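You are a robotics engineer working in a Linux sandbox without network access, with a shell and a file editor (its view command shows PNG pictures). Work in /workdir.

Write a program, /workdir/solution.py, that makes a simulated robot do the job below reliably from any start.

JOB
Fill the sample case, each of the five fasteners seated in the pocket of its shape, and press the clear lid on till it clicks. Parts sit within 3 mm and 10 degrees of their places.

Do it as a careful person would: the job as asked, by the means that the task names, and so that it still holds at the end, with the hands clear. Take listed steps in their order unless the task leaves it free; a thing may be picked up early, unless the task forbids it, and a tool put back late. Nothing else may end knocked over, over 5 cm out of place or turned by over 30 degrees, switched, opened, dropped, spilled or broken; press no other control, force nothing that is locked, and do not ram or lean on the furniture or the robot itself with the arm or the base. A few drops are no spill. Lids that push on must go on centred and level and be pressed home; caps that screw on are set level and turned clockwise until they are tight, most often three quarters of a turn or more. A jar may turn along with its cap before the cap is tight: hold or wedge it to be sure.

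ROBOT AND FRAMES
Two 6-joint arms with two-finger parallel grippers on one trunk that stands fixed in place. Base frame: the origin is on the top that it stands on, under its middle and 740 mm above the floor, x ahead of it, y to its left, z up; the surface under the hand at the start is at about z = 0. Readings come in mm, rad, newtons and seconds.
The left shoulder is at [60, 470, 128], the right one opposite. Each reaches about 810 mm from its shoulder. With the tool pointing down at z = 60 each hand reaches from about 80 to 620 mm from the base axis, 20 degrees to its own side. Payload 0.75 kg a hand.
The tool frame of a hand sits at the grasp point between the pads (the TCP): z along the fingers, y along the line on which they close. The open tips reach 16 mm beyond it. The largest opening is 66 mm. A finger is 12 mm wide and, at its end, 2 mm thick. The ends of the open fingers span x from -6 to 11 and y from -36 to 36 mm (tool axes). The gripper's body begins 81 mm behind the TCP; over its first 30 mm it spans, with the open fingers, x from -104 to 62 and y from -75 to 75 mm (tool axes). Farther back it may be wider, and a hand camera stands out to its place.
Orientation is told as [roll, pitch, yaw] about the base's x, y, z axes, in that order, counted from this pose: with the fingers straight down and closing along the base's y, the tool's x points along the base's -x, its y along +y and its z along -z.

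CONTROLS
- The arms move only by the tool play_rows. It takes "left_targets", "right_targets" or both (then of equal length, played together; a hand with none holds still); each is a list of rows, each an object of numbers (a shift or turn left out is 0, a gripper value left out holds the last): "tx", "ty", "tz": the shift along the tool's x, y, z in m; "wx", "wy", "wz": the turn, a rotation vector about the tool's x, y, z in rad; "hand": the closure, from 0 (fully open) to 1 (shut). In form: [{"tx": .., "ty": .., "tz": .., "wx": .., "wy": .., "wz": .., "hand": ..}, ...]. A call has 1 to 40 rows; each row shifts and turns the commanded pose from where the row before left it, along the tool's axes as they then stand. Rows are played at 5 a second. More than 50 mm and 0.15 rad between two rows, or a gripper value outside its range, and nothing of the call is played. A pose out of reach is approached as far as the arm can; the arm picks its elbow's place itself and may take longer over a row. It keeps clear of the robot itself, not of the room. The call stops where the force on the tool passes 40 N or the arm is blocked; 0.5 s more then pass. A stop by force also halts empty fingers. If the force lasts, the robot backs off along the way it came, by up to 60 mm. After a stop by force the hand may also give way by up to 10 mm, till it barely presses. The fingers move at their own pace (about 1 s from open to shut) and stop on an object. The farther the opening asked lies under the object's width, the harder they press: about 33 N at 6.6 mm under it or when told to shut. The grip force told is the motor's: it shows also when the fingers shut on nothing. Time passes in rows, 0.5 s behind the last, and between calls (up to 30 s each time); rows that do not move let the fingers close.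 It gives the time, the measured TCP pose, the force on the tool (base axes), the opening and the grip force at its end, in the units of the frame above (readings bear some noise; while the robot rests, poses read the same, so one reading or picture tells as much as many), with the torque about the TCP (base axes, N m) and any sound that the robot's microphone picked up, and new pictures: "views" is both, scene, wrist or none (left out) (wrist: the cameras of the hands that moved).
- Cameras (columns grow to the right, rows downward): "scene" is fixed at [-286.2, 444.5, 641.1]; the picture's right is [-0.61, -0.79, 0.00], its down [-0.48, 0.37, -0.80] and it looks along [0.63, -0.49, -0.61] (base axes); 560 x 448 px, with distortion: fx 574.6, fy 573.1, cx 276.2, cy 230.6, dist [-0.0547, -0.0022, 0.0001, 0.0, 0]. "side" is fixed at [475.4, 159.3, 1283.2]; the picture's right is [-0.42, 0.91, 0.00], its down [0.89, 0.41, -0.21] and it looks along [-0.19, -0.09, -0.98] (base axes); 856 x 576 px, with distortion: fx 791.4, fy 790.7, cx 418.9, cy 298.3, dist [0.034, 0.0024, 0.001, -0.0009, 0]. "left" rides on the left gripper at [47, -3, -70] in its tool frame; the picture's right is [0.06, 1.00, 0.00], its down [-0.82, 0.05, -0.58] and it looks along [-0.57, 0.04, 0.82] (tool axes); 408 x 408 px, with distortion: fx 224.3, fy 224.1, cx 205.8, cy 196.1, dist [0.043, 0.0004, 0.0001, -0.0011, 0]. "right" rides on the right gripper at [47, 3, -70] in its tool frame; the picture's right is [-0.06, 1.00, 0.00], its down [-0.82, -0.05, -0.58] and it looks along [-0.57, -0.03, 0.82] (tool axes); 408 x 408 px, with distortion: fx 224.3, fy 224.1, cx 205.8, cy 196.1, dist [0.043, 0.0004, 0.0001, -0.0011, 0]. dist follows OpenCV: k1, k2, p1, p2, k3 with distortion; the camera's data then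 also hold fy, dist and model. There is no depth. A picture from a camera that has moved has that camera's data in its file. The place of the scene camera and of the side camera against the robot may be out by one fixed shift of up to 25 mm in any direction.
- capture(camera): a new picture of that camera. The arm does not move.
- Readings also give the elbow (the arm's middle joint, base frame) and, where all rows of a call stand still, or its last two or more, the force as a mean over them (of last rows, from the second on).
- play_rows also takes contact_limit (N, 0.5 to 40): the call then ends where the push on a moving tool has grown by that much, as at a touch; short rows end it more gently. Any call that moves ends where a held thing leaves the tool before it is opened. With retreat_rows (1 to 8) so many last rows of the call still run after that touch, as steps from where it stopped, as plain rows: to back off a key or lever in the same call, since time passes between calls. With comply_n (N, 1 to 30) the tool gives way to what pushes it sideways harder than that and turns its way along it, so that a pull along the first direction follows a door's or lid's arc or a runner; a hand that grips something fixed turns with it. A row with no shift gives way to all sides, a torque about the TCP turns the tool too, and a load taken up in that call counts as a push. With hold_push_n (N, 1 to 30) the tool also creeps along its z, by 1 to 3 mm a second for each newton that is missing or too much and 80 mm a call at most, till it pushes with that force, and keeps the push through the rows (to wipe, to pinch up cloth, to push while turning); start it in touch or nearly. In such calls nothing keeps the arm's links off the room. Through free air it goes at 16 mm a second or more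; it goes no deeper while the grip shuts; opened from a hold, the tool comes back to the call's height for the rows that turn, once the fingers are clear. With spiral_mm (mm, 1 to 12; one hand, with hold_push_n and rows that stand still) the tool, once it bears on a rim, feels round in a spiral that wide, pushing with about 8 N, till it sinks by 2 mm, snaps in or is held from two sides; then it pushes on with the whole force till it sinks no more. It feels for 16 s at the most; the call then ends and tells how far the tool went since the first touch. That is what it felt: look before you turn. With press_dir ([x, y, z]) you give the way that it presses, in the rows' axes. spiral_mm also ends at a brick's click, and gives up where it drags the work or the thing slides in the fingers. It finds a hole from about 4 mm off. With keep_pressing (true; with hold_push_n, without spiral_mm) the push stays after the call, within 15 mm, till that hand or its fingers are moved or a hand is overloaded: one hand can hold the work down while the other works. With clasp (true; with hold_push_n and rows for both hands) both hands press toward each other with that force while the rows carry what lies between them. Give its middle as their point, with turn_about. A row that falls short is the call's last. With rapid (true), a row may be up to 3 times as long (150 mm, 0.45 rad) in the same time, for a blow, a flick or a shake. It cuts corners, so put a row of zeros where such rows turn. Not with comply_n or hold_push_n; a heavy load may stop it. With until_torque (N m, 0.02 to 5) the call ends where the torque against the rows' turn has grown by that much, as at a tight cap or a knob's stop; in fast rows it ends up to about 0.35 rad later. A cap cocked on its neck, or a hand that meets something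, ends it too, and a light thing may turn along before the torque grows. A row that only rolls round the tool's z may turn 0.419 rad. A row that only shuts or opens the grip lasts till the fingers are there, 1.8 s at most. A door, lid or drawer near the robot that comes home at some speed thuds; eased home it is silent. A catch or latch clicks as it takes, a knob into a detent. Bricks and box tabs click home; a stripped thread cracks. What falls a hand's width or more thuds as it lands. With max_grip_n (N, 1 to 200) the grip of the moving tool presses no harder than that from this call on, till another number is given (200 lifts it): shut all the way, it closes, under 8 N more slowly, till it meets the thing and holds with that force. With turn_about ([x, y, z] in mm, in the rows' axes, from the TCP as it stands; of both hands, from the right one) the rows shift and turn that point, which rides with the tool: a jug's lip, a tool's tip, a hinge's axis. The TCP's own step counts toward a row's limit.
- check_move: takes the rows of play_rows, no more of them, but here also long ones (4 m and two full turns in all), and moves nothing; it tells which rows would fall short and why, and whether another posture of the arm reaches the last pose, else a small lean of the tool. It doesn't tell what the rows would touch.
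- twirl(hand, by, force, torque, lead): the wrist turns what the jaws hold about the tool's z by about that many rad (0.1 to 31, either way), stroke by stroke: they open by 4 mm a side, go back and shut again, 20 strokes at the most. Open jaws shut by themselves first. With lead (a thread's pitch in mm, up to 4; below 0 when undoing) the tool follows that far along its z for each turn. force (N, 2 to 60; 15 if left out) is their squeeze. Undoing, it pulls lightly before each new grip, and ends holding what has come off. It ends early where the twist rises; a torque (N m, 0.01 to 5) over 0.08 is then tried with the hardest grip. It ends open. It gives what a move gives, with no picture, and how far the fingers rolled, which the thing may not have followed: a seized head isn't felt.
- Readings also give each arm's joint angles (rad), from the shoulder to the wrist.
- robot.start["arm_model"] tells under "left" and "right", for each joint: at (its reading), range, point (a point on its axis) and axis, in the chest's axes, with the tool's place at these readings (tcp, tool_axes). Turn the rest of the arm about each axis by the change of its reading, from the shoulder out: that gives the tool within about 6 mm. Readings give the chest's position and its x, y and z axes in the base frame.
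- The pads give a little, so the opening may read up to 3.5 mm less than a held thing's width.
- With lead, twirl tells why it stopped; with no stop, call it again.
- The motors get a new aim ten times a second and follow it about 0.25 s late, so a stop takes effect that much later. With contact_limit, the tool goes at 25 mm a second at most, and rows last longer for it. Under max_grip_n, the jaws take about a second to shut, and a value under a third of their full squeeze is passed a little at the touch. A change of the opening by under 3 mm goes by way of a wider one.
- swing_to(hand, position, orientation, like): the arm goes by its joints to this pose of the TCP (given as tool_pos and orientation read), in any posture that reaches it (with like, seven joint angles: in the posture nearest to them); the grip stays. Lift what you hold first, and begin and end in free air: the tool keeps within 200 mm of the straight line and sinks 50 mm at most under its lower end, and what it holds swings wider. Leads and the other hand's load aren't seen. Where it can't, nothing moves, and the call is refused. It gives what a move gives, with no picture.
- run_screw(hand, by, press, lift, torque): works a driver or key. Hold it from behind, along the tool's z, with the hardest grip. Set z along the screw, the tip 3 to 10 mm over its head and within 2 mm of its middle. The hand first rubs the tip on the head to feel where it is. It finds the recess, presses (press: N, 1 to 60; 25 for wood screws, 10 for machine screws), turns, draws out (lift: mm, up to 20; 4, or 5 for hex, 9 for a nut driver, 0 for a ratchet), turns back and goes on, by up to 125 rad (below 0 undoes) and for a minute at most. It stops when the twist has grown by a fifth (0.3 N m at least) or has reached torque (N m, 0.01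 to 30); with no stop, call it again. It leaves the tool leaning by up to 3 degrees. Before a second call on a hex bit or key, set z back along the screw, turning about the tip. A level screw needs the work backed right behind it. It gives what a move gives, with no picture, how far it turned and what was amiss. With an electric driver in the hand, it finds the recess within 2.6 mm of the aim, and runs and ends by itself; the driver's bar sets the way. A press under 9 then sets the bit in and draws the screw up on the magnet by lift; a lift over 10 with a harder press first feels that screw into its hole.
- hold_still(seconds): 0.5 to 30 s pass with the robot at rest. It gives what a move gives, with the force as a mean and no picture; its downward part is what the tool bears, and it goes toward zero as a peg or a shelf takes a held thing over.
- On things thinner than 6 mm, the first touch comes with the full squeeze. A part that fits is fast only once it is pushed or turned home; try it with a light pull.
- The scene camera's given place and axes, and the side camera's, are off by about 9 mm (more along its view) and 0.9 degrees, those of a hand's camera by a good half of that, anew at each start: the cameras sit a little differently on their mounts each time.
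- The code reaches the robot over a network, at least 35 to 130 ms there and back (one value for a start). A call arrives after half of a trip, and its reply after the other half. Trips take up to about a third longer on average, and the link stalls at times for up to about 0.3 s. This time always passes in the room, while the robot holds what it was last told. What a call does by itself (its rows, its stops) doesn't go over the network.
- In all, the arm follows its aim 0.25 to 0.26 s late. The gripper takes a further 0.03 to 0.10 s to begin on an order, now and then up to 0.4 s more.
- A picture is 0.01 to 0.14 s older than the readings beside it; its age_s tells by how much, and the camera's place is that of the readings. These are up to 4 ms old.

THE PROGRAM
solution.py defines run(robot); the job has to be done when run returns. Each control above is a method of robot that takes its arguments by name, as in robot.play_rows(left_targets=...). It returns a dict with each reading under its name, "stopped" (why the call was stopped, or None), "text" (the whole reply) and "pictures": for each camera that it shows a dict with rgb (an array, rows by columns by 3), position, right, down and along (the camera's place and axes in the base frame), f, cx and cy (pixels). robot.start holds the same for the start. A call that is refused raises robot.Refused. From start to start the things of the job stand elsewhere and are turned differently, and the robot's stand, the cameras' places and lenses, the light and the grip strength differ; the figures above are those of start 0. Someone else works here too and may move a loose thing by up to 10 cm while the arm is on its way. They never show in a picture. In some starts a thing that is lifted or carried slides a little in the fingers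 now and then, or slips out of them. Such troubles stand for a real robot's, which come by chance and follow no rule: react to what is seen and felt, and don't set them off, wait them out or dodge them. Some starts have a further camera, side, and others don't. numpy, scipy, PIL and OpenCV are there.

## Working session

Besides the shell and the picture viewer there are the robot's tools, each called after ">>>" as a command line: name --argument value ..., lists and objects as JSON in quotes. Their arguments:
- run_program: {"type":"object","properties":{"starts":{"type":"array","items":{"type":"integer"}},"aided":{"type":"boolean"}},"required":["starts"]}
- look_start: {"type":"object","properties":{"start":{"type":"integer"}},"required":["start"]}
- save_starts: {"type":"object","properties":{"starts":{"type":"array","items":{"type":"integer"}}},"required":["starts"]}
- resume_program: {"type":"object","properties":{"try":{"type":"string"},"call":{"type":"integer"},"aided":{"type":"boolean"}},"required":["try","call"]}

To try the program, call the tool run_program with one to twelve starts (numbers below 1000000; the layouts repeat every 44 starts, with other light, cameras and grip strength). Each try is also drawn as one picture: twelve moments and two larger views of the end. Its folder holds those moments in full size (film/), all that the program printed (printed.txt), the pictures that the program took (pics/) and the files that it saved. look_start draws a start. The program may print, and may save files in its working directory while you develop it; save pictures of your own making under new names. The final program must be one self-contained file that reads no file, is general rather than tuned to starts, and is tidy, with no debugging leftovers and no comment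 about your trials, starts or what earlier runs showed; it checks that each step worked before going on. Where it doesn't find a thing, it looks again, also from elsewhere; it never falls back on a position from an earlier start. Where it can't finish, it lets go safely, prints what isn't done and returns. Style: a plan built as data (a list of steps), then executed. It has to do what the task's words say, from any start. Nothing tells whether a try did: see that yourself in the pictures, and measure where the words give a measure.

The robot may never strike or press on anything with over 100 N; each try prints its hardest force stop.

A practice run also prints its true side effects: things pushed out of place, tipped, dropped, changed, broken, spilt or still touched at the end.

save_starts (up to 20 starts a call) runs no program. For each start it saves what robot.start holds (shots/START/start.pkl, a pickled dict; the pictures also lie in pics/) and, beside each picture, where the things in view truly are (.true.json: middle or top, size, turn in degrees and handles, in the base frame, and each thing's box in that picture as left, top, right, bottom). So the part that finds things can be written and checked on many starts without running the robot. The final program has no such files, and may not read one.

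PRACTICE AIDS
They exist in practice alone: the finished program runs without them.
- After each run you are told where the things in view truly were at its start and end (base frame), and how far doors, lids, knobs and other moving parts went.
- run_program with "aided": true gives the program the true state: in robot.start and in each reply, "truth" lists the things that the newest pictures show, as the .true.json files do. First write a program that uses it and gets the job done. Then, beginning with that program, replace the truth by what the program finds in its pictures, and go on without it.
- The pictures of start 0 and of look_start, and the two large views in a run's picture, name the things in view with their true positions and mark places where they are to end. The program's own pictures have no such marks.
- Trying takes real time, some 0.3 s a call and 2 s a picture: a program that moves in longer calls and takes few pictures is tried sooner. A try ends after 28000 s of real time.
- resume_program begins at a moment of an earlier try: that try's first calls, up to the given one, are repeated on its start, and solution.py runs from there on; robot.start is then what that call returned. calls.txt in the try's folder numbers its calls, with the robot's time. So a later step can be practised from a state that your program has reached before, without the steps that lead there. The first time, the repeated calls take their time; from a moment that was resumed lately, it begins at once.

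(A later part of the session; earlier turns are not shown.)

```bash
cd /workdir && cat src/a_geom.py src/b_shot.py src/c_fingers.py src/d_case.py
```

```text
from collections import namedtuple
from contextlib import suppress

import numpy as np
import cv2
from scipy import ndimage
from scipy.spatial.transform import Rotation

DEG = np.pi / 180
DOWN = np.diag([-1.0, 1.0, -1.0])
HANDS = ("left", "right")


# ---------------------------------------------------------------- poses (4 x 4 matrices, mm and rad)

def pose(rot=None, pos=None):
    out = np.eye(4)
    if rot is not None:
        out[:3, :3] = rot
    if pos is not None:
        out[:3, 3] = pos
    return out


def shift(x=0.0, y=0.0, z=0.0):
    return pose(None, (x, y, z))


def rotation(vector):
    return cv2.Rodrigues(np.asarray(vector, float))[0]


def turn(x=0.0, y=0.0, z=0.0):
    return pose(rotation((x, y, z)))


def flat(x, y, yaw=0.0, z=0.0):
    return pose(rotation((0, 0, yaw)), (x, y, z))


def inv(T):
    return pose(T[:3, :3].T, -T[:3, :3].T @ T[:3, 3])


def from_vector(v):
    """Pose from three shifts and a rotation vector."""
    return pose(rotation(v[3:]), v[:3])


def to_vector(T):
    return np.r_[T[:3, 3], Rotation.from_matrix(T[:3, :3]).as_rotvec()]


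def apply(T, points):
    return np.asarray(points, float) @ T[:3, :3].T + T[:3, 3]


def adjoint(T):
    """Carries a small motion (shift, turn) from the frame T into its parent frame."""
    x, y, z = T[:3, 3]
    out = np.zeros((6, 6))
    out[:3, :3] = out[3:, 3:] = T[:3, :3]
    out[:3, 3:] = np.array([[0, -z, y], [z, 0, -x], [-y, x, 0]]) @ T[:3, :3]
    return out


def spread(shifts, turns, frame=None):
    """Covariance of a small motion, from standard deviations (mm, degrees) along the axes of a frame."""
    cov = np.diag(np.r_[np.broadcast_to(shifts, 3), np.broadcast_to(turns, 3) * DEG] ** 2)
    return cov if frame is None else adjoint(frame) @ cov @ adjoint(frame).T


def yaw_of(T):
    return np.arctan2(T[1, 0] - T[0, 1], T[0, 0] + T[1, 1])


def tilt_of(T):
    return np.arccos(np.clip(T[2, 2], -1, 1))


def wrap(angle, period=2 * np.pi):
    return (angle + period / 2) % period - period / 2


def unit(v):
    return v / np.maximum(np.linalg.norm(v, axis=-1, keepdims=True), 1e-9)


def at_height(xy, z):
    xy = np.asarray(xy, float)
    return np.concatenate([xy, np.broadcast_to(z, xy.shape[:-1])[..., None]], -1)


def box_points(*spans):
    return np.stack(np.meshgrid(*(np.linspace(a, b, 2 + int((b - a) / 32)) for a, b in spans)), -1).reshape(-1, 3)


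# ---------------------------------------------------------------- convex outlines (anticlockwise)

def oblong(a, b, cut):
    return np.array([(a, cut - b), (a, b - cut), (a - cut, b), (cut - a, b),
                     (-a, b - cut), (-a, cut - b), (cut - a, -b), (a - cut, -b)], float)


def disc(r, n=24):
    t = np.arange(n) * 2 * np.pi / n
    return r * np.c_[np.cos(t), np.sin(t)]


def stadium(a, b):
    t = np.linspace(-np.pi / 2, np.pi / 2, 9)
    half = np.c_[a - b + b * np.cos(t), b * np.sin(t)]
    return np.r_[half, -half]


def wedge(a, wide, narrow, cut, nick):
    slope = (wide - narrow) / (2 * a)
    half = np.array([(a, narrow - nick), (a - nick, narrow + nick * slope), (cut - a, wide - cut * slope), (-a, wide - cut)])
    return np.r_[half, half[::-1] * (1, -1)]


def outside(outline, xy):
    """About how far points lie outside a convex outline; below zero inside it."""
    along = unit(np.roll(outline, -1, 0) - outline)
    normal = np.c_[along[:, 1], -along[:, 0]]
    return (np.asarray(xy)[..., :2] @ normal.T - (outline * normal).sum(1)).max(-1)


def along_outline(outline, spacing, shortest=0.0):
    """Points round an outline, and its direction at each."""
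    points, directions = [], []
    for a, b in zip(outline, np.roll(outline, -1, 0)):
        length = np.linalg.norm(b - a)
        if length > shortest:
            n = max(1, int(length / spacing))
            points.append(a + (b - a) * ((np.arange(n) + 0.5) / n)[:, None])
            directions.append(np.tile((b - a) / length, (n, 1)))
    return np.concatenate(points), np.concatenate(directions)


# ---------------------------------------------------------------- pictures

class Shot:
    """One picture with its lens, the pose of its camera and the pixels that the fingers hide."""

    def __init__(self, picture):
        self.rgb = np.asarray(picture["rgb"], np.float32)
        self.grey = self.rgb.mean(2)
        self.size = np.array(self.grey.shape[::-1])
        self.focal = np.array([picture["f"], picture.get("fy", picture["f"])], float)
        self.centre = np.array([picture["cx"], picture["cy"]], float)
        self.dist = np.array(picture.get("dist", np.zeros(5)), float)
        axes = np.array([picture["right"], picture["down"], picture["along"]], float).T
        self.pose = pose(Rotation.from_matrix(axes).as_matrix(), picture["position"])
        self.hidden = np.zeros(self.grey.shape, bool)

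    def project(self, points):
        """Pixels of points in the camera's frame."""
        xy = np.clip(points[..., :2] / np.maximum(points[..., 2:], 1e-3), -2.0, 2.0)
        x, y = xy[..., 0], xy[..., 1]
        k1, k2, p1, p2, k3 = self.dist
        r2 = np.minimum(x * x + y * y, 2.5)
        gain = 1 + r2 * (k1 + r2 * (k2 + r2 * k3))
        bent = np.stack([x * gain + 2 * p1 * x * y + p2 * (r2 + 2 * x * x),
                         y * gain + p1 * (r2 + 2 * y * y) + 2 * p2 * x * y], -1)
        return bent * self.focal + self.centre

    def rays(self, pixels):
        """Directions in the camera's frame, with a depth of one."""
        bent = (np.asarray(pixels, float).reshape(-1, 1, 2) - self.centre) / self.focal
        return at_height(cv2.undistortPoints(bent, np.eye(3), self.dist)[:, 0], 1.0)

    def on_plane(self, pixels, z):
        """Where the rays of pixels meet the level z of the base frame."""
        rays = self.rays(pixels) @ self.pose[:3, :3].T
        eye = self.pose[:3, 3]
        return eye + rays * ((z - eye[2]) / np.minimum(rays[:, 2:], -0.05))

    def shows(self, pixels, margin=1.0):
        inside = ((pixels >= margin) & (pixels <= self.size - 1 - margin)).all(-1)
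        index = np.clip(np.rint(pixels), 0, self.size - 1).astype(int)
        return inside & ~self.hidden[index[..., 1], index[..., 0]]

    def hide(self, points):
        """Marks what lies behind a convex thing, given by points in the camera's frame."""
        mask = np.zeros(self.grey.shape, np.uint8)
        cv2.fillConvexPoly(mask, cv2.convexHull(np.rint(self.project(points)).astype(np.int32)), 1)
        self.hidden = self.hidden | (cv2.dilate(mask, np.ones((5, 5))) > 0)

    def top_view(self, image, frame, half, step):
        """The image redrawn on the plane z = 0 of a frame (rows along its y), and where that is known."""
        x, y = np.meshgrid(*(np.arange(-h, h + step / 2, step) for h in half))
        pixels = self.project(apply(inv(self.pose) @ frame, at_height(np.stack([x, y], -1), 0.0)))
        return sample(image, pixels), self.shows(pixels)


def sample(image, pixels):
    if pixels.size == 0:
        return np.zeros(pixels.shape[:-1] + image.shape[2:], np.float32)
    rows = pixels.astype(np.float32).reshape(len(pixels), -1, 2)
    values = cv2.remap(image, rows[..., 0], rows[..., 1], cv2.INTER_LINEAR, borderMode=cv2.BORDER_REPLICATE)
    return values.reshape(pixels.shape[:-1] + image.shape[2:])


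def profiles(image, pixels, normals, steps, span=1):
    """The image across an edge at each pixel, smoothed along the edge by so many pixels each way."""
    across = pixels[:, None] + steps[None, :, None] * normals[:, None]
    side = (normals[:, ::-1] * (1, -1))[:, None]
    return np.mean([sample(image, across + k * side) for k in range(-span, span + 1)], axis=0)


def peaks(score, steps, reach):
    """Place and height of each row's peak; of two peaks the one nearer the middle is favoured."""
    top = np.zeros(score.shape, bool)
    top[:, 1:-1] = (score[:, 1:-1] >= score[:, :-2]) & (score[:, 1:-1] > score[:, 2:])
    top &= np.abs(steps) <= reach
    best = np.where(top, score * (1 - 0.5 * (steps / reach) ** 2), -np.inf).argmax(1).clip(1, len(steps) - 2)
    rows = np.arange(len(score))
    a, b, c = score[rows, best - 1], score[rows, best], score[rows, best + 1]
    nudge = 0.5 * (a - c) / np.minimum(a - 2 * b + c, -1e-6)
    return steps[best] + np.clip(nudge, -1, 1) * (steps[1] - steps[0]), np.where(top[rows, best], b, 0.0)


def find_steps(image, pixels, normals, reach, least, span=1):
    """Offsets along the normals at which the image rises most, and whether it rises enough."""
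    steps = np.arange(-reach - 2, reach + 2.01, 0.25)
    slope = 4 * ndimage.gaussian_filter1d(profiles(image, pixels, normals, steps, span), 2.5, axis=1, order=1)
    offset, height = peaks(slope, steps, reach)
    return offset, height > least


def image_normals(shot, T, points, directions, outward):
    """Pixels of edge points, and the edges' normals in the picture, on the side of the outward vectors."""
    pixels = shot.project(apply(T, points))
    along = unit(shot.project(apply(T, points + 0.1 * directions)) - pixels)
    normals = along[:, ::-1] * (1, -1)
    side = ((shot.project(apply(T, points + 0.1 * outward)) - pixels) * normals).sum(1)
    return pixels, normals * np.where(side < 0, -1, 1)[:, None]


class Fit:
    """A fitted pose, with its covariance (in its own frame) and how many edge points bear it out."""

    def __init__(self, T, cov, good, sought):
        self.T, self.cov, self.good = T, cov, good
        self.share = good / max(sought, 1)


def fit_pose(views, guess, cov, reaches, start=None, noise=1.0):
    """Fits a model's pose in the camera's frame to edges, against a guess with a covariance.

    A view is (shot, match), where match(shot, T, reach) gives model points, their edges' normals,
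    the pixels found and which were found.
    """
    T = guess if start is None else start
    prior = np.linalg.inv(cov)
    info, good, sought = prior, 0, 0
    for reach in reaches:
        found = [(shot, *match(shot, T, reach)) for shot, match in views]
        sought = sum(len(item[-1]) for item in found)
        scale = max(0.35 * reach, 0.5)
        for _ in range(3):
            rows, errors = [], []
            for shot, points, normals, pixels, ok in found:
                points, normals = points[ok], normals[ok]
                here = shot.project(apply(T, points))
                slopes = np.stack([((shot.project(apply(T, points + 0.01 * axis)) - here) * normals).sum(1)
                                   for axis in np.eye(3)], 1) / 0.01
                rows.append(np.c_[slopes, np.cross(points, slopes)])
                errors.append(((pixels[ok] - here) * normals).sum(1))
            rows, errors = np.concatenate(rows), np.concatenate(errors)
            weights = 1 / (1 + (errors / scale) ** 2) ** 2 / (noise * max(1.0, scale)) ** 2
            info = prior + rows.T @ (rows * weights[:, None])
            T = T @ from_vector(np.linalg.solve(info, rows.T @ (weights * errors) - prior @ to_vector(inv(guess) @ T)))
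            good = int((np.abs(errors) < 0.8).sum())
    return Fit(T, np.linalg.inv(info), good, sought)


# ---------------------------------------------------------------- the fingers as their camera sees them

TIP_Z = 16.0
PAD_X = 3.8
# The outline of a finger: where each edge starts (y from the pad), its way, its outer side and its length.
FINGER_EDGES = (((-1.1, -0.1, TIP_Z), (1.0, 0.0, 0.0), (0.0, -1.0, 0.0), 9.5),
                ((-1.1, -0.1, TIP_Z), (-0.367, 0.103, -1.0), (-0.3, -1.0, 0.0), 48.0),
                ((8.7, 2.2, TIP_Z), (0.202, 0.429, -1.0), (1.0, 0.0, 0.4), 34.0))


def finger_edges(opening):
    points, directions, outward = [], [], []
    for side in (-1, 1):
        mirror = np.array([1, side, 1])
        for start, way, out, length in FINGER_EDGES:
            steps = np.arange(1.5, length - 1, 1.2)[:, None]
            points.append((np.add(start, (0, opening / 2, 0)) + steps * way) * mirror)
            directions.append(np.tile(unit(mirror * way), (len(steps), 1)))
            outward.append(np.tile(mirror * out, (len(steps), 1)))
    return [np.concatenate(v) for v in (points, directions, outward)]


def finger_mask(shot, tool, opening, margin=3):
    """The pixels that the fingers hide; tool is the tool's pose in the camera's frame."""
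    mask = np.zeros(shot.grey.shape, np.uint8)
    _, (inner, inner_way, _, _), (outer, outer_way, _, _) = FINGER_EDGES
    steps = np.linspace(0, 62, 12)[:, None]
    border = np.r_[(outer + 0.62 * steps * outer_way)[::-1], [(8.8, -0.1, TIP_Z)], inner + steps * inner_way]
    for side in (-1, 1):
        pixels = shot.project(apply(tool, (border + (0, opening / 2, 0)) * (1, side, 1)))
        far = shot.centre[0] + side * 2000
        pixels = np.r_[pixels, [(pixels[-1, 0], 2000), (far, 2000), (far, pixels[0, 1])]]
        cv2.fillPoly(mask, [np.rint(pixels).astype(np.int32)], 1)
    return cv2.dilate(mask, cv2.getStructuringElement(cv2.MORPH_ELLIPSE, (2 * margin + 1,) * 2)) > 0


def calibrate_mount(looks, given):
    """The tool's pose in the camera's frame, from pictures of the fingers: (shot, opening) pairs."""
    shifts = np.stack(np.meshgrid(*[np.arange(-20, 20.1, 1.5)] * 3), -1).reshape(-1, 3)
    score, views = 0, []
    for shot, opening in looks:
        points, directions, outward = finger_edges(opening)
        near = np.flatnonzero(points[:, 2] > -10)[::2]
        _, normals = image_normals(shot, given, points[near], directions[near], outward[near])
        pixels = shot.project(apply(given, points[near] + shifts[:, None]))
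        light = np.log(cv2.GaussianBlur(shot.grey, (0, 0), 1.5) + 10)
        score = score + np.minimum(sample(light, pixels + 2.5 * normals) - sample(light, pixels - 2.5 * normals), 0.5).mean(1)

        def match(shot, T, reach, edges=(points, directions, outward)):
            pixels, normals = image_normals(shot, T, *edges)
            seen = shot.shows(pixels, reach + 2)
            offset, ok = find_steps(shot.grey, pixels[seen], normals[seen], reach, 4.0)
            return edges[0][seen], normals[seen], pixels[seen] + offset[:, None] * normals[seen], ok

        views.append((shot, match))
    cov = spread((3.5, 3.5, 6.5), 0.4, inv(given))
    return fit_pose(views, given, cov, (8, 6, 4, 3, 2), given @ shift(*shifts[score.argmax()]), noise=0.6)


# ---------------------------------------------------------------- the sample case (origin: middle of its underside)

PLATE_TOP, POCKET_FLOOR, BAND_TOP, CASE_TOP = 9.7, 15.2, 17.1, 21.0
PLATE = oblong(99.4, 58.2, 2.0)
BLOCK = oblong(92.8, 51.85, 2.0)
POCKETS = {
    "buckle": ((-62.0, 26.0), oblong(25.5, 16.45, 3.6)),
    "cube": ((62.0, 26.0), oblong(9.95, 9.95, 2.1)),
    "two-hole": ((-62.0, -26.0), stadium(18.4, 10.45)),
    "ball": ((0.0, -26.0), disc(10.1)),
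    "wheel": ((62.0, -26.0), wedge(17.5, 15.15, 6.95, 3.4, 2.0)),
}
PRINT_MIDDLE, PRINT_HALF = (3.0, 26.0), (27.0, 16.0)


def sighted(eye, xy, z, level):
    """Where the lines from the eye through points at a height meet another level."""
    return eye[:2] + (xy - eye[:2]) * (level - eye[2]) / (z - eye[2])


def edge_set(xy, along, z, bright, keep):
    """Points of an edge, its directions there and vectors to its brighter side."""
    return [v[keep] for v in (at_height(xy, z), at_height(along, 0.0), np.broadcast_to(bright, (len(xy), 3)))]


def pocket_edges(eye, names):
    """The edges of empty pockets that show from the eye."""
    for name in names:
        outline = POCKETS[name][1] + POCKETS[name][0]
        xy, along = along_outline(outline, 2.0)
        inward = at_height(along[:, ::-1] * (-1, 1), 0.0)
        wall_shows = ((eye[:2] - xy) * inward[:, :2]).sum(1) > 0
        yield edge_set(xy, along, BAND_TOP, inward, wall_shows & (outside(outline, sighted(eye, xy, BAND_TOP, CASE_TOP)) < -0.3))
        yield edge_set(xy, along, CASE_TOP, inward, ~wall_shows & (outside(outline, sighted(eye, xy, CASE_TOP, BAND_TOP)) < -0.3))


def border_edges(eye):
    """The edges of the block and of the plate under it that show from the eye."""
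    xy, along = along_outline(BLOCK, 4.0, 5.0)
    out = at_height(along[:, ::-1] * (1, -1), 0.0)
    facing = ((eye[:2] - xy) * out[:, :2]).sum(1) / (eye[2] - BAND_TOP)
    yield edge_set(xy, along, CASE_TOP, out, (facing < 0) & (outside(PLATE, sighted(eye, xy, CASE_TOP, PLATE_TOP)) > 1.0))
    yield edge_set(xy, along, BAND_TOP, (0, 0, -1), facing > 0.3)
    yield edge_set(xy, along, PLATE_TOP, (0, 0, 1), facing > 0.3)
    xy, along = along_outline(PLATE, 4.0, 5.0)
    out = at_height(along[:, ::-1] * (1, -1), 0.0)
    facing = ((eye[:2] - xy) * out[:, :2]).sum(1) > 0
    yield edge_set(xy, along, PLATE_TOP, out, ~facing & (outside(BLOCK, sighted(eye, xy, PLATE_TOP, CASE_TOP)) > 1.0))


def edge_matcher(edges, covered, least, span):
    """Matches the edges that show from an eye; covered marks pixels where other things are in the way."""

    def match(shot, T, reach):
        points, directions, bright = (np.concatenate(v) for v in zip(*edges(inv(T)[:3, 3])))
        pixels, normals = image_normals(shot, T, points, directions, bright)
        seen = shot.shows(pixels + reach * normals, 2) & shot.shows(pixels - reach * normals, 2) & (sample(covered, pixels) == 0)
        points, pixels, normals = points[seen], pixels[seen], normals[seen]
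        offset, ok = find_steps(shot.grey, pixels, normals, reach, least, span)
        return points, normals, pixels + offset[:, None] * normals, ok

    return match


def brightness(shot, around):
    """From -1 for things as dark as the case to +1 for the table around a pose and for the fasteners."""
    value = shot.rgb.max(2)
    view, known = shot.top_view(value, around, (170, 130), 8.0)
    level = np.percentile(view[known], 80) if known.sum() > 20 else np.median(value)
    return np.tanh((np.log(value + 1) - np.log(0.62 * level + 1)) / 0.15).astype(np.float32)


def search_case(shot, around, half, yaws, step=2.0):
    """The pose on the table near a given one that looks most like the case, and its score up to 1."""
    x, y = np.meshgrid(np.arange(-112, 112.1, step), np.arange(-72, 72.1, step))
    xy = np.stack([x, y], -1)
    pattern = np.where(outside(BLOCK, xy) < 0, -1.0, np.where(outside(PLATE, xy) > 3, 1.0, 0.0))
    pattern[(np.abs(xy - PRINT_MIDDLE) < PRINT_HALF).all(-1)] = 0
    for middle, outline in POCKETS.values():
        pattern[outside(outline + middle, xy) < 0] = 3.0
    pattern = pattern.astype(np.float32)
    image, best = brightness(shot, around), (-np.inf, None)
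    half = np.ceil(np.divide(half, step)) * step
    for yaw in yaws:
        frame = around @ turn(z=yaw)
        view, known = shot.top_view(image, frame @ shift(z=CASE_TOP - 1), half + (112, 72), step)
        score = cv2.matchTemplate(view * known, pattern, cv2.TM_CCORR) / np.abs(pattern).sum()
        row, column = np.unravel_index(score.argmax(), score.shape)
        if score.max() > best[0]:
            best = score.max(), frame @ shift(column * step - half[0], row * step - half[1])
    return best[1], best[0]


def fit_case(shot, guess, cov, start, pockets, covered, filling):
    """Fits the case's pose in the camera's frame: from the start, and as led by its pockets and their filling alone."""
    inner = [(shot, match) for match in filling]
    if pockets:
        inner.append((shot, edge_matcher(lambda eye: pocket_edges(eye, pockets), covered, 3.5, 1)))
    whole = inner + [(shot, edge_matcher(border_edges, covered, 2.0, 3))]
    led = fit_pose(inner, guess, cov, (8, 6, 4), start)
    return max((fit_pose(whole, guess, cov, (5, 3, 2), T) for T in (start, led.T)), key=lambda fit: fit.good)
```

```bash
cd /workdir && cat src/e_parts.py src/f_lid.py src/f_solids.py src/g_kin.py src/h_world.py
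```

```text
# ---------------------------------------------------------------- the fasteners (origin: middle of the underside)

def inset(outline, by):
    along = unit(np.roll(outline, -1, 0) - outline)
    after = along[:, ::-1] * (-1, 1)
    before = np.roll(after, 1, 0)
    return outline + by * (before + after) / (1 + (before * after).sum(1, keepdims=True))


def prism(outline, low, high, under, over):
    """The corners of an outline drawn up from low to high, with a chamfer under and over it."""
    layers = ((low, under), (low + under, 0.0), (high - over, 0.0), (high, over))
    return np.concatenate([at_height(inset(outline, by), z) for z, by in layers])


def globe(radius, middle, low, high):
    heights = middle + radius * np.sin(np.linspace(*np.arcsin((np.array([low, high]) - middle) / radius), 12))
    return np.concatenate([at_height(disc(np.sqrt(radius ** 2 - (z - middle) ** 2), 36), z) for z in heights])


class Part:
    """A fastener: its hue, its convex pieces, and the angle by which it repeats."""

    def __init__(self, colour, pieces, period, notch=0.0):
        self.colour, self.pieces, self.period, self.notch = np.array(colour, float), pieces, period, notch
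        self.corners = np.concatenate(pieces)
        self.size = np.ptp(self.corners, axis=0)


PARTS = {
    "buckle": Part((48, 74, 150), [prism(oblong(24.9, 15.92, 3.0), 0, 13.0, 1.3, 0.7)], np.pi, 8.5),
    "cube": Part((215, 105, 45), [prism(oblong(9.48, 9.48, 1.6), 0, 16.9, 1.4, 1.0),
                                  prism(oblong(5.2, 5.2, 1.5), 16.0, 21.3, 0.0, 0.4)], np.pi / 2),
    "two-hole": Part((205, 165, 40), [prism(stadium(17.9, 9.95), 0, 14.0, 1.6, 1.0)], np.pi),
    "ball": Part((175, 58, 56), [globe(9.48, 9.0, 0.0, 17.3), prism(disc(4.7), 16.0, 21.5, 0.0, 0.4)], 0.0),
    "wheel": Part((68, 126, 81), [prism(wedge(16.7, 14.35, 6.3, 3.1, 1.65), 0, 14.3, 1.4, 0.1)], 2 * np.pi),
}
SUNK = CASE_TOP - POCKET_FLOOR + 1.0
GLOW = 0.4


def balanced(shot, around):
    """The picture with the table near a pose as neutral grey of brightness one."""
    view, known = shot.top_view(shot.rgb, around, (200, 200), 10.0)
    table = view[known] if known.sum() > 40 else shot.rgb[~shot.hidden]
    table = table[table.min(1) >= np.percentile(table.min(1), 60)]
    return shot.rgb / np.maximum(np.median(table, axis=0), 1.0).astype(np.float32)


def tint(image, colour):
    """How much of a colour each pixel of a balanced picture holds; grey, light or dark, holds none."""
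    return image @ unit(colour - colour.mean()).astype(np.float32)


def silhouette(part, shot, T, spacing=1.5):
    """Points on a part's outline as the camera sees it, with their pixels and the outward normals there."""
    hulls = []
    for piece in part.pieces:
        pixels = shot.project(apply(T, piece))
        index = cv2.convexHull(pixels.astype(np.float32), returnPoints=False)[:, 0]
        hulls.append((piece[index], pixels[index]))
    found = []
    for corners, pixels in hulls:
        sides = np.roll(pixels, -1, 0) - pixels
        ends = np.r_[0, np.cumsum(np.linalg.norm(sides, axis=1))]
        places = np.arange(0, ends[-1], spacing)
        side = np.searchsorted(ends, places, "right") - 1
        share = ((places - ends[side]) / np.diff(ends)[side])[:, None]
        points = corners[side] + share * (np.roll(corners, -1, 0) - corners)[side]
        seen = shot.project(apply(T, points))
        keep = np.abs(points[:, 0]) >= part.notch * (np.abs(points[:, 1]) > 10)
        for _, other in hulls:
            if other is not pixels:
                keep &= outside(other, seen) > 1.0
        found.append((points[keep], seen[keep], (unit(sides)[side, ::-1] * (1, -1))[keep]))
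    return [np.concatenate(v) for v in zip(*found)]


def part_matcher(part, image, seated=False):
    """Matches a part's outline to where its colour ends. Seated, its foot is hidden and its colour spreads into the dark."""
    colour = -100 * tint(image, part.colour)

    def match(shot, T, reach):
        points, pixels, normals = silhouette(part, shot, T)
        seen = shot.shows(pixels, 2) & shot.shows(pixels + 2 * normals, 2) & (points[:, 2] >= SUNK * seated)
        points, pixels, normals = points[seen], pixels[seen], normals[seen]
        offset, ok = find_steps(colour, pixels, normals, reach, 2.5)
        found = pixels + (offset[:, None] - GLOW * seated) * normals
        return points, normals, found, ok & shot.shows(found)

    return match


def filling_matcher(name, place, image):
    """Matches a seated fastener as a mark on the case."""
    own = part_matcher(PARTS[name], image, True)

    def match(shot, T, reach):
        points, *rest = own(shot, T @ place, reach)
        return [values[::3] for values in (apply(place, points), *rest)]

    return match


# ---------------------------------------------------------------- the lid (origin: middle of its lower rim)

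LID = oblong(96.8, 55.4, 2.0)
LID_TOP, HANDLE_TOP, RIM = 35.2, 50.7, 2.5
HANDLE = Part((60, 60, 60), [prism(oblong(23.8, 6.83, 1.3), LID_TOP, HANDLE_TOP, 0.3, 1.9)], np.pi)
RIM_LEVELS = (4.9, 33.2)


def find_lines(image, pixels, normals, widths, reach, least):
    """Offsets along the normals of bright lines of about these widths, and whether they stand out enough."""
    steps = np.arange(-reach - 1, reach + 1.01, 0.25)
    apart = normals * np.maximum(0.5 * widths + 1.2, 2.0)[:, None]
    near = normals * (0.22 * widths)[:, None]
    line = (profiles(image, pixels + near, normals, steps) + profiles(image, pixels - near, normals, steps)) / 2
    beside = np.maximum(profiles(image, pixels + apart, normals, steps), profiles(image, pixels - apart, normals, steps))
    offset, height = peaks(ndimage.gaussian_filter1d(line - beside, 2.0, axis=1), steps, reach)
    return offset, height > least


def lid_matcher(shot):
    light = 100 * np.log(shot.grey + 10)

    def match(shot, T, reach):
        points, pixels, normals = silhouette(HANDLE, shot, T)
        offset, ok = find_steps(shot.grey, pixels, normals, reach, 4.0)
        found = [(points, normals, pixels, offset, ok)]
        xy, along = along_outline(LID, 4.0, 5.0)
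        out = at_height(along[:, ::-1] * (1, -1), 0.0)
        lines = [(at_height(xy, z), *image_normals(shot, T, at_height(xy, z), at_height(along, 0.0), out)) for z in RIM_LEVELS]
        gap = np.abs(((lines[0][1] - lines[1][1]) * lines[1][2]).sum(1))
        for points, pixels, normals in lines:
            widths = 1.2 * RIM * shot.focal[0] / np.maximum(apply(T, points)[:, 2], 30.0)
            offset, ok = find_lines(light, pixels, normals, widths, reach, 3.0)
            found.append([v[gap > widths + 3] for v in (points, normals, pixels, offset, ok)])
        points, normals, pixels, offset, ok = (np.concatenate(v) for v in zip(*found))
        seen = shot.shows(pixels + 4 * normals, 2) & shot.shows(pixels - 4 * normals, 2)
        return points[seen], normals[seen], (pixels + offset[:, None] * normals)[seen], ok[seen]

    return match


# ---------------------------------------------------------------- all things as obstacles and as loads

def footprint(part):
    return cv2.convexHull(part.corners[:, :2].astype(np.float32))[:, 0].astype(float)


SOLIDS = {name: [(footprint(part), part.size[2])] for name, part in PARTS.items()}
SOLIDS["case"] = [(PLATE, CASE_TOP)]
SOLIDS["lid"] = [(LID, LID_TOP), (footprint(HANDLE), HANDLE_TOP)]
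HULLS = {name: np.concatenate([at_height(along_outline(solids[0][0], 25.0)[0], z) for z in (0.0, solids[0][1])])
         for name, solids in SOLIDS.items()}
# The convex pieces of each load that hide or blur what lies behind them.
SCREENS = {name: [part.corners] for name, part in PARTS.items()}
SCREENS["lid"] = [HANDLE.corners] + [box_points(x, y, (0, LID_TOP)) for x, y in (
    ((-97, 97), (51, 56)), ((-97, 97), (-56, -51)), ((92.5, 97), (-56, 56)), ((-97, -92.5), (-56, 56)))]


# ---------------------------------------------------------------- the arms' kinematics

JOINTS = [0, 1, 3, 4, 5, 6]


def tool_reading(reply, hand):
    return pose(Rotation.from_euler("xyz", reply[hand + "_orientation"]).as_matrix() @ DOWN, reply[hand + "_tool_pos"])


class Chain:
    """Waist, shoulder, elbow and a wrist whose three axes meet, laid out with all joints at zero."""

    def __init__(self, start, hand):
        model = start["arm_model"][hand]
        self.limits = np.array(model["range"])[JOINTS]
        self.axes = unit(np.array(model["axis"])[JOINTS])
        self.points = np.array(model["point"])[JOINTS] + np.subtract(start[hand + "_tool_pos"], model["tcp"])
        self.tool = tool_reading(start, hand)
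        frames = self.frames(-np.array(model["at"])[JOINTS])
        self.axes = np.array([f[:3, :3] @ a for f, a in zip(frames, self.axes)])
        self.points = np.array([apply(f, p) for f, p in zip(frames, self.points)])
        self.tool = frames[-1] @ self.tool
        self.shoulder = self.points[1]
        self.wrist_in_tool = apply(inv(self.tool), self.points[4])

    def frames(self, q):
        out, T = [], np.eye(4)
        for axis, point, angle in zip(self.axes, self.points, q):
            rot = rotation(axis * angle)
            T = T @ pose(rot, point - rot @ point)
            out.append(T)
        return out

    def forward(self, q):
        return self.frames(q)[-1] @ self.tool

    def jacobian(self, q):
        """The tool's shift and turn (base axes) for a turn of each joint."""
        frames = self.frames(q)
        axes = np.array([f[:3, :3] @ a for f, a in zip(frames, self.axes)])
        points = np.array([apply(f, p) for f, p in zip(frames, self.points)])
        return np.r_[np.cross(axes, (frames[-1] @ self.tool)[:3, 3] - points).T, axes.T]

    def inverse(self, T):
        """The joints for a tool pose, elbow up and wrist bent down; None where the arm is too short."""
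        upper, fore = self.points[2] - self.shoulder, self.points[4] - self.points[2]
        reach = apply(T, self.wrist_in_tool) - self.shoulder
        a, b, c = np.linalg.norm([upper, fore, reach], axis=1)
        if not abs(a - b) + 1 < c < a + b - 0.01:
            return None
        rise = np.arcsin(reach[2] / c)
        upper_rise = rise + np.arccos((a * a + c * c - b * b) / (2 * a * c))
        fore_rise = rise - np.arccos((b * b + c * c - a * a) / (2 * b * c))
        ahead = np.cross(self.axes[1], (0, 0, 1))
        q = np.zeros(6)
        q[0] = self.axes[0, 2] * wrap(np.arctan2(reach[1], reach[0]) - np.arctan2(ahead[1], ahead[0]))
        q[1] = np.arctan2(upper[2], upper @ ahead) - upper_rise
        q[2] = wrap(np.arctan2(fore[2], fore @ ahead) - fore_rise - q[1])
        basis = np.array([self.axes[3], self.axes[4], np.cross(self.axes[3], self.axes[4])])
        m = basis @ self.frames(q[:3])[-1][:3, :3].T @ T[:3, :3] @ self.tool[:3, :3].T @ basis.T
        q[3] = np.arctan2(m[1, 0], -m[2, 0])
        q[4] = np.arccos(np.clip(m[0, 0], -1, 1))
        q[5] = np.arctan2(m[0, 1], m[0, 2]) * np.sign(self.axes[5] @ self.axes[3])
        return q


# ---------------------------------------------------------------- where the hands and the things truly are

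class World:
    """A Kalman filter over what each arm's readings are out by, and over the poses of the things on the table.

    An arm's errors are an offset of each joint, a small motion of its tool and one of its foot.
    """

    def __init__(self, chains, things):
        self.chains = chains
        self.slots = {hand: slice(18 * i, 18 * i + 18) for i, hand in enumerate(HANDS)}
        self.slots.update({name: slice(36 + 6 * i, 42 + 6 * i) for i, name in enumerate(things)})
        arm = np.r_[np.array([1.0, 0.5, 0.5, 2.5, 1.5, 2.0]) * DEG, 0.5, 0.3, 0.7, np.full(3, 0.2 * DEG),
                    1.0, 1.0, 2.0, np.full(3, 0.15 * DEG)]
        self.errors = {hand: np.zeros(18) for hand in HANDS}
        self.cov = np.diag(np.r_[arm, arm, np.ones(6 * len(things))] ** 2)
        self.poses = {}

    def true_tool(self, hand, joints, errors=None):
        errors = self.errors[hand] if errors is None else errors
        chain = self.chains[hand]
        foot = shift(*chain.shoulder) @ from_vector(errors[12:]) @ shift(*-chain.shoulder)
        return foot @ chain.forward(joints + errors[:6]) @ from_vector(errors[6:12])

    def joints_for(self, hand, tool):
        """The joint readings at which the tool truly has this pose."""
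        errors, chain = self.errors[hand], self.chains[hand]
        foot = shift(*chain.shoulder) @ from_vector(errors[12:]) @ shift(*-chain.shoulder)
        joints = chain.inverse(inv(foot) @ tool @ inv(from_vector(errors[6:12])))
        return None if joints is None else joints - errors[:6]

    def put(self, name, T, slide=15.0, twist=10.0):
        """Sets a thing down at a pose, with so much doubt (mm, degrees); off the table it may also lie aslant."""
        slot, (rise, tilt) = self.slots[name], (0.2, 0.1) if T[2, 3] < 5 else (2.5, 6.0)
        self.poses[name] = T
        self.cov[slot, :] = self.cov[:, slot] = 0
        self.cov[slot, slot] = spread((slide, slide, rise), (tilt, tilt, twist))

    def loosen(self, name, slide, twist):
        """Allows for a thing having been nudged."""
        self.cov[self.slots[name], self.slots[name]] += spread((slide, slide, 0.0), (0.0, 0.0, twist))

    def expect(self, name, hand, joints, mount):
        """The thing's pose as the hand's camera should see it, its covariance, and how it hangs on the state."""
        def seen(errors):
            return mount @ inv(self.true_tool(hand, joints, errors)) @ self.poses[name]

        guess = seen(self.errors[hand])
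        slopes = np.zeros((6, len(self.cov)))
        slopes[:, self.slots[name]] = np.eye(6)
        slopes[:, self.slots[hand]] = np.array([to_vector(inv(guess) @ seen(self.errors[hand] + step)) / 1e-5
                                                for step in 1e-5 * np.eye(18)]).T
        return guess, slopes @ self.cov @ slopes.T + spread(0.3, 0.12, inv(guess)), slopes

    def learn(self, expected, fit):
        guess, cov, slopes = expected
        gain = self.cov @ slopes.T @ np.linalg.inv(cov)
        change = gain @ to_vector(inv(guess) @ fit.T)
        self.cov = self.cov - gain @ (cov - fit.cov) @ gain.T
        for hand in HANDS:
            self.errors[hand] = self.errors[hand] + change[self.slots[hand]]
        for name, T in self.poses.items():
            self.poses[name] = T @ from_vector(change[self.slots[name]])
```

```bash
cd /workdir && cat src/i_arm.py src/j_room.py src/m_grips.py
```

```text
# ---------------------------------------------------------------- moving an arm

FULL_OPENING = 66.0
BORNE = 9.0


class Trouble(Exception):
    """A step didn't come off."""


def between(A, B, share):
    """The pose so far along the straight way from A to B."""
    step = to_vector(inv(A) @ B)
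    return A @ from_vector(share * step)


class Arm:
    """One arm, its camera, and what it holds.

    Its joints stick: each follows its aim only once that has crossed a dead band.
    """

    def __init__(self, robot, hand, world):
        self.robot, self.hand, self.world, self.chain = robot, hand, world, world.chains[hand]
        self.read(robot.start)
        self.aim, self.taken_up = self.joints, np.zeros(6)
        self.first_shot = Shot(robot.start["pictures"][hand])
        self.mount = inv(self.first_shot.pose) @ tool_reading(robot.start, hand)
        self.calibrated = False
        self.load = self.load_pose = self.hold = None
        self.load_known = False

    def read(self, reply):
        self.reply = reply
        self.opening, self.force = reply[self.hand + "_opening"], np.array(reply[self.hand + "_ft_force"])
        self.joints = self.chain.inverse(tool_reading(reply, self.hand))

    @property
    def tool(self):
        return self.world.true_tool(self.hand, self.joints)

    def radius(self, T):
        return np.linalg.norm(T[:2, 3] - self.chain.shoulder[:2])

    def solve(self, tool):
        return self.world.joints_for(self.hand, tool)

    def dead_band(self):
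        """Half of each joint's dead band; the shoulder's grows with the weight that it bears."""
        return np.array([2.5, 2.0 + 0.018 * self.radius(self.chain.forward(self.joints)), 7.0, 3.5, 4.0, 3.5]) / 1000

    def line(self, start, end):
        """Joints along the straight way between two tool poses; None where it leaves the arm's reach."""
        count = 2 + int(np.linalg.norm(end[:3, 3] - start[:3, 3]) / 15)
        path = [self.solve(between(start, end, share)) for share in np.linspace(0, 1, count)]
        return None if any(q is None for q in path) else np.array(path)

    def paced(self, path, pace):
        """Aims along a path, so spaced that the tool goes at most pace mm in a row."""
        fine = np.concatenate([np.linspace(a, b, 4, endpoint=False) for a, b in zip(path, path[1:])] + [path[-1:]])
        poses = [self.chain.forward(q) for q in fine]
        steps = np.array([to_vector(inv(a) @ b) for a, b in zip(poses, poses[1:])])
        turns = np.maximum(np.linalg.norm(steps[:, 3:], axis=1), np.abs(np.diff(fine, axis=0)).max(1))
        effort = np.r_[0, np.cumsum(np.maximum(np.linalg.norm(steps[:, :3], axis=1) / pace, turns / 0.135) + 1e-9)]
        marks = np.linspace(0, effort[-1], int(np.ceil(effort[-1])) + 1)[1:]
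        return np.array([np.interp(marks, effort, column) for column in fine.T]).T

    def rows(self, aims):
        poses = [self.chain.forward(q) for q in [self.aim, *aims]]
        steps = [to_vector(inv(a) @ b) / (1000, 1000, 1000, 1, 1, 1) for a, b in zip(poses, poses[1:])]
        return [dict(zip(("tx", "ty", "tz", "wx", "wy", "wz"), step.tolist())) for step in steps]

    def send(self, aims, opening=None, **options):
        """Plays joint aims, one a row; tells why the arm was stopped, if it was."""
        for first in range(0, len(aims), 40):
            rows = self.rows(aims[first:first + 40])
            if opening is not None:
                rows[0]["hand"] = float(np.clip(1 - opening / FULL_OPENING, 0, 1))
            band = self.dead_band()
            for aim in aims[first:first + 40]:
                self.aim, self.taken_up = aim, np.clip(self.taken_up + aim - self.aim, -band, band)
            self.read(self.robot.play_rows(**{self.hand + "_targets": rows}, **options))
            if self.reply["stopped"] or np.abs(self.aim - self.joints).max() > 0.15:
                self.aim, self.taken_up = self.joints, np.zeros(6)
            if self.reply["stopped"]:
                return self.reply["stopped"]
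        return None

    def allows(self, path, opening):
        """Whether the robot finds a path in reach and clear of itself."""
        rows = self.rows(path[np.unique(np.linspace(1, len(path) - 1, 30).astype(int))])
        rows[0]["hand"] = 1 - opening / FULL_OPENING
        try:
            return "fall short" not in self.robot.check_move(**{self.hand + "_targets": rows})["text"]
        except self.robot.Refused:
            return False

    def follow(self, path, pace, opening=None):
        """Goes along a path of joints through free air."""
        band = self.dead_band()
        aims = self.paced(np.r_[[self.aim], path[1:] - (0, 0.5 * band[1], 0, 0, 0, 0)], pace)
        stopped = self.send(aims, opening)
        if stopped:
            raise Trouble(stopped)

    def glide(self, goal, pace=8.0, opening=None, **options):
        """Goes straight from where the tool is to a pose, taking up each joint's dead band first."""
        path = self.line(self.tool, goal)
        if path is None:
            raise Trouble("the pose is out of reach")
        change = path[-1] - path[0]
        slack = np.where(np.abs(change) > 0.0008, np.sign(change) * self.dead_band() - self.taken_up, 0.0)
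        path = path - path[0] + self.aim + slack
        return self.send(self.paced(path, pace), opening, **options)

    def miss(self, goal, point):
        """How far a point of the hand is from where it would be at a pose, and the hand's turn about the vertical."""
        return np.r_[apply(self.tool, point) - apply(goal, point), yaw_of(self.tool @ inv(goal))]

    def slopes(self, point):
        """The shift of a point of the hand, and the hand's turn, for a turn of each joint."""
        slopes = self.chain.jacobian(self.joints + self.world.errors[self.hand][:6])
        slopes[:3] += np.cross(slopes[3:].T, self.tool[:3, :3] @ point).T
        return slopes

    def step(self, change, rows=1):
        stopped = self.send([self.aim + change * (row + 1) / rows for row in range(rows)])
        if stopped:
            raise Trouble(stopped)

    def sink(self, point, drop):
        self.step(np.linalg.solve(self.slopes(point), (0, 0, -drop, 0, 0, 0)), int(np.ceil(abs(drop) / 1.5)))

    def lower(self, goal, point):
        """Goes straight down in short steps to the height of a pose, or till something bears the hand."""
        for _ in range(16):
            height = self.miss(goal, point)[2]
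            if height < 0.6 or self.force[2] > BORNE:
                return
            self.sink(point, np.clip(0.6 * height, 0.8, 6.0))

    def trim(self, goal, point, beside, twist):
        """A step of the wrist, whose joints stick least, toward the plumb line of a pose. False if none was needed."""
        miss, slopes = self.miss(goal, point)[[0, 1, 3]], self.slopes(point)[[0, 1, 5], 3:]
        change = -np.linalg.solve(slopes, miss)
        astray = np.r_[np.abs(change[:2]) * np.linalg.norm(slopes[:2, :2], axis=0) > beside, abs(miss[2]) > twist]
        if astray.any():
            way = np.sign(change)
            slack = np.maximum(0.4 * self.dead_band()[3:] - way * self.taken_up[3:], 0)
            self.step(np.r_[0, 0, 0, np.where(astray, np.clip(0.65 * change, -0.012, 0.012) + way * slack, 0)])
        return astray.any()

    def ease_in(self, goal, point, free_above, beside, twist):
        """Sinks to the height of a pose, or till borne; above a height it sinks only while it is on the plumb line."""
        trims = 0
        for _ in range(45):
            height = self.miss(goal, point)[2]
            if height < 0.3 or self.force[2] > BORNE:
                return
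            if height > free_above and self.trim(goal, point, beside * (1 + 0.1 * trims), twist * (1 + 0.1 * trims)):
                trims += 1
            else:
                self.sink(point, 1.2)
                trims //= 2

    def move(self, goal, pace=12.0, opening=None):
        stopped = self.glide(goal, pace, opening)
        if stopped:
            raise Trouble(stopped)

    def set_fingers(self, opening):
        self.send([self.aim] * 2, opening)
        for _ in range(3):
            before = self.opening
            self.send([self.aim])
            if abs(self.opening - before) < 0.3:
                break

    def look(self):
        self.send([self.aim], views="wrist")
        shot = Shot(self.reply["pictures"][self.hand])
        if not self.calibrated:
            first = self.first_shot, self.robot.start[self.hand + "_opening"]
            self.mount, self.calibrated = calibrate_mount([first, (shot, self.opening)], self.mount).T, True
        shot.joints, shot.pose = self.joints, self.tool @ inv(self.mount)
        shot.hidden = finger_mask(shot, self.mount, self.opening)
        return shot


# ---------------------------------------------------------------- room for the arms

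# The gripper behind its fingers: the rail, the stalk behind it, the camera and the wrist.
BODY = np.r_[box_points((-36, 30), (-75, 75), (-111, -81)), box_points((-104, -36), (-26, 26), (-140, -81)),
             box_points((30, 62), (-20, 20), (-90, -60)), box_points((-45, 45), (-45, 45), (-142, -111))]
ELBOW_ROOM = 122.0
TALL = 125.0


def finger_points(opening):
    return np.array([(x, side * (opening / 2 + y), TIP_Z - back)
                     for back in (0, 10, 22, 38, 60) for side in (-1, 1)
                     for x in (-1.1 - 0.37 * back, 8.7 + 0.2 * back) for y in (0.1 * back, 2.2 + 0.43 * back)])


class Room:
    """What stands about, as upright prisms, and how hard a pose is for an arm among them."""

    def __init__(self, world):
        self.world = world
        self.tall = []
        self.fixed = [(disc(48, 12), 95.0), (disc(24, 12), 2000.0)]
        for chain in world.chains.values():
            self.fixed += [(disc(98, 12) + chain.shoulder[:2], 14.0), (disc(60, 12) + chain.shoulder[:2], 175.0)]

    def prisms(self, without=()):
        out = self.fixed + [(outline, TALL) for outline in self.tall]
        for name, T in self.world.poses.items():
            for outline, top in SOLIDS[name] if name not in without else ():
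                out.append((apply(T, at_height(outline, 0.0))[:, :2], T[2, 3] + top))
        return out

    @staticmethod
    def gap(points, prisms):
        return min(np.maximum(outside(outline, points), points[:, 2] - top).min() for outline, top in prisms)

    def clearance(self, tool, opening, prisms, load=None):
        """The least gap between the hand, with the points of its load, and the prisms."""
        body = apply(tool, BODY)
        points = np.r_[body, apply(tool, finger_points(opening))]
        if load is not None:
            points = np.r_[points, apply(tool, load)]
        return min(self.gap(points, prisms), body[:, 2].min() - 12)

    @staticmethod
    def strain(arm, joints, spare=0.12):
        """What a posture costs; no end of it near a joint's limit or where a wall beside the robot might be met."""
        if joints is None:
            return np.inf
        chain = arm.chain
        margins = np.minimum(joints - chain.limits[:, 0], chain.limits[:, 1] - joints)
        frames = chain.frames(joints)
        tool = frames[-1] @ chain.tool
        stretch = np.linalg.norm(apply(tool, chain.wrist_in_tool) - chain.shoulder)
        upper_arm = apply(frames[1], chain.shoulder + [(-20, -45, 300), (-20, 45, 300)])
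        outward = np.abs(np.r_[upper_arm, apply(tool, BODY)][:, 1]).max() - abs(chain.shoulder[1])
        if margins.min() < spare or joints[4] < 2.5 * spare or stretch > 604 - 60 * spare or outward > ELBOW_ROOM + 6 - 50 * spare:
            return np.inf
        return (max(stretch - 510, 0) / 45) ** 2 + (max(0.4 - margins.min(), 0) / 0.3) ** 2 + (max(0.8 - joints[4], 0) / 0.4) ** 2

    def cost(self, arm, tool, opening, prisms, ample=12.0):
        strain = self.strain(arm, arm.solve(tool))
        if strain == np.inf:
            return strain
        gap = self.clearance(tool, opening, prisms)
        return np.inf if gap < 0.2 * ample else strain + (2.5 * max(1 - gap / ample, 0)) ** 2

    def route(self, arm, goal):
        """A path of joints to a pose: up, across above what is in the way, and down. None where there is none."""
        prisms = self.prisms([arm.load])
        load = None if arm.load is None else apply(arm.load_pose, HULLS[arm.load])
        start, opening = arm.tool, max(arm.opening, FULL_OPENING * (load is None))
        lowest = [apply(T, finger_points(opening) if load is None else load)[:, 2].min() for T in (start, goal)]
        for height in (68, 100, 150, 210):
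            above = [shift(z=max(height - low, 0)) @ T for low, T in zip(lowest, (start, goal))]
            up, down = arm.line(start, above[0]), arm.line(above[1], goal)
            if up is None or down is None:
                continue
            for corners in self.ways_across(arm, up[-1], down[0]):
                across = self.kept_up(arm, corners, min(T[2, 3] for T in above))
                gaps = [self.clearance(arm.world.true_tool(arm.hand, q), opening, prisms, load) for q in across]
                if min(gaps) >= min(18.0, gaps[0] - 2, gaps[-1] - 2) and all(self.strain(arm, q, 0.02) < np.inf for q in across[1:]):
                    return np.r_[up, across[1:-1], down]
        return None

    @staticmethod
    def ways_across(arm, start, end):
        """The direct way, and ways round by an easy posture."""
        yield [start, end]
        for waist in ((start[0] + end[0]) / 2, 0.7):
            yield [start, np.array([waist, 0.1, 1.55, 0.0, 1.5, (start[5] + end[5]) / 2]), end]

    @staticmethod
    def kept_up(arm, corners, height):
        """A fine path through corners, raised where the tool would sink under a height."""
        path = [corners[0]]
        for a, b in zip(corners, corners[1:]):
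            for q in np.linspace(a, b, 2 + int((np.abs(b - a) / (0.06, 0.08, 0.1, 0.2, 0.2, 0.25)).max()))[1:]:
                tool = arm.world.true_tool(arm.hand, q)
                raised = arm.solve(shift(z=max(height - tool[2, 3], 0)) @ tool)
                path.append(q if raised is None or np.abs(raised - q).max() > 1 else raised)


# ---------------------------------------------------------------- choosing how to take hold

# For each thing: the hand's turn against it, the width between the pads, and how much worse that hold is.
GRIPS = {
    "buckle": [(0, 31.8, 0.0), (180, 31.8, 0.0), (90, 49.8, 0.5), (270, 49.8, 0.5)],
    "cube": [(angle, 19.0, 0.0) for angle in range(0, 360, 90)],
    "two-hole": [(0, 19.9, 0.0), (180, 19.9, 0.0), (90, 35.8, 3.0), (270, 35.8, 3.0)],
    "ball": [(angle, 19.0, 0.0) for angle in range(0, 360, 30)],
    "wheel": [(90, 33.4, 0.0), (270, 33.4, 0.0)],
    "lid": [(0, 13.7, 0.0), (180, 13.7, 0.0)],
}
LEANS = np.array([0, 10, -10, 20, -20, 30, -30, 40]) * DEG
HOVER = 65.0


class Hold:
    """A way for an arm to hold a thing: the tool's pose in the thing's frame."""

    def __init__(self, name, arm, angle, width, lean, cost):
        self.arm, self.width, self.cost = arm, width, cost
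        self.opening = min(width + 17, FULL_OPENING)
        self.tips = LID_TOP + 3.0 if name == "lid" else 5.0
        height = self.tips + 4 * np.cos(lean) + 5 * abs(np.sin(lean))
        self.tool = shift(z=height) @ turn(z=angle * DEG) @ pose(DOWN) @ turn(y=-lean) @ shift(-PAD_X, 0, 4 - TIP_Z)


def places(name):
    """The poses in the case's frame at which a thing is home."""
    home = shift(z=PLATE_TOP) if name == "lid" else shift(*POCKETS[name][0], POCKET_FLOOR)
    return [home @ turn(z=yaw) for yaw in np.arange(0, 2 * np.pi - 0.01, PERIODS[name] or 30 * DEG)]


def ranked(costed):
    """The (cost, choice) pairs that can be done at all, cheapest first."""
    return sorted((pair for pair in costed if pair[0] < np.inf), key=lambda pair: pair[0])


class Chooser:
    """Ranks the ways to bring a thing home, or to where it can be taken better."""

    def __init__(self, bench, name):
        self.bench, self.name, self.room = bench, name, bench.room
        self.prisms = self.room.prisms([name])
        self.beside_case = self.room.prisms([name, "case"] + list(bench.seated) * (name == "lid"))
        self.onward, known = {}, {}
        for arm in bench.arms:
            for angle, width, worse in GRIPS[name]:
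                for lean in LEANS:
                    hold = Hold(name, arm, angle, width, lean, worse + (lean / (20 * DEG)) ** 2 + (arm.hand == "right"))
                    kind = arm, lean, angle % (round(PERIODS[name] / DEG) or 1)
                    if kind not in known:
                        known[kind] = min((cost for cost, _ in self.homes(hold)), default=np.inf)
                    self.onward[hold] = known[kind]
        self.detour = min(hold.cost + cost for hold, cost in self.onward.items()) + 7.0

    def cost(self, hold, at):
        """What it costs to come straight down to a thing at this pose."""
        tool = at @ hold.tool
        cost = self.room.cost(hold.arm, tool, hold.opening, self.beside_case if at[2, 3] > 5 else self.prisms)
        return cost if cost == np.inf else max(cost, self.room.strain(hold.arm, hold.arm.solve(shift(z=HOVER + 5) @ tool)))

    def homes(self, hold):
        """The thing's places in the case for a hold, each with its cost; better where the camera faces the case."""
        costed = []
        for place in places(self.name):
            ahead = apply(place @ hold.tool, (-45.0, 0.0, 0.0))
            blind = (self.name != "lid") * max(outside(BLOCK, ahead) + 10, 0) / 40
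            costed.append((self.cost(hold, self.bench.poses["case"] @ place) + blind, place))
        return ranked(costed)

    def holds(self, at):
        """The holds on the thing where it lies, best first."""
        return ranked([(hold.cost + self.cost(hold, at) + min(onward, self.detour), hold) for hold, onward in self.onward.items()])

    def spots(self, hold):
        """Free poses on the table where a hold can leave the thing, best first for taking it home from there."""
        finishing = [other for _, other in ranked([(other.cost + cost, other) for other, cost in self.onward.items()])[:8]]
        area, costed = self.bench.area, []
        grid = np.stack(np.meshgrid(*(np.arange(a, b, 40.0) for a, b in zip(area.min(0), area.max(0)))), -1).reshape(-1, 2)
        for xy in grid[outside(area, grid) < 0]:
            for yaw in np.arange(0, 360, 30) * DEG:
                at = flat(*xy, yaw)
                cost = self.cost(hold, at) if self.room.gap(apply(at, HULLS[self.name]), self.prisms) > 15 else np.inf
                if cost < 12:
                    costed.append((cost + min((other.cost + self.onward[other] + self.cost(other, at) for other in finishing),
                                              default=0.0) + apart(at, hold.arm.tool) / 300, at))
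        return ranked(costed)
```

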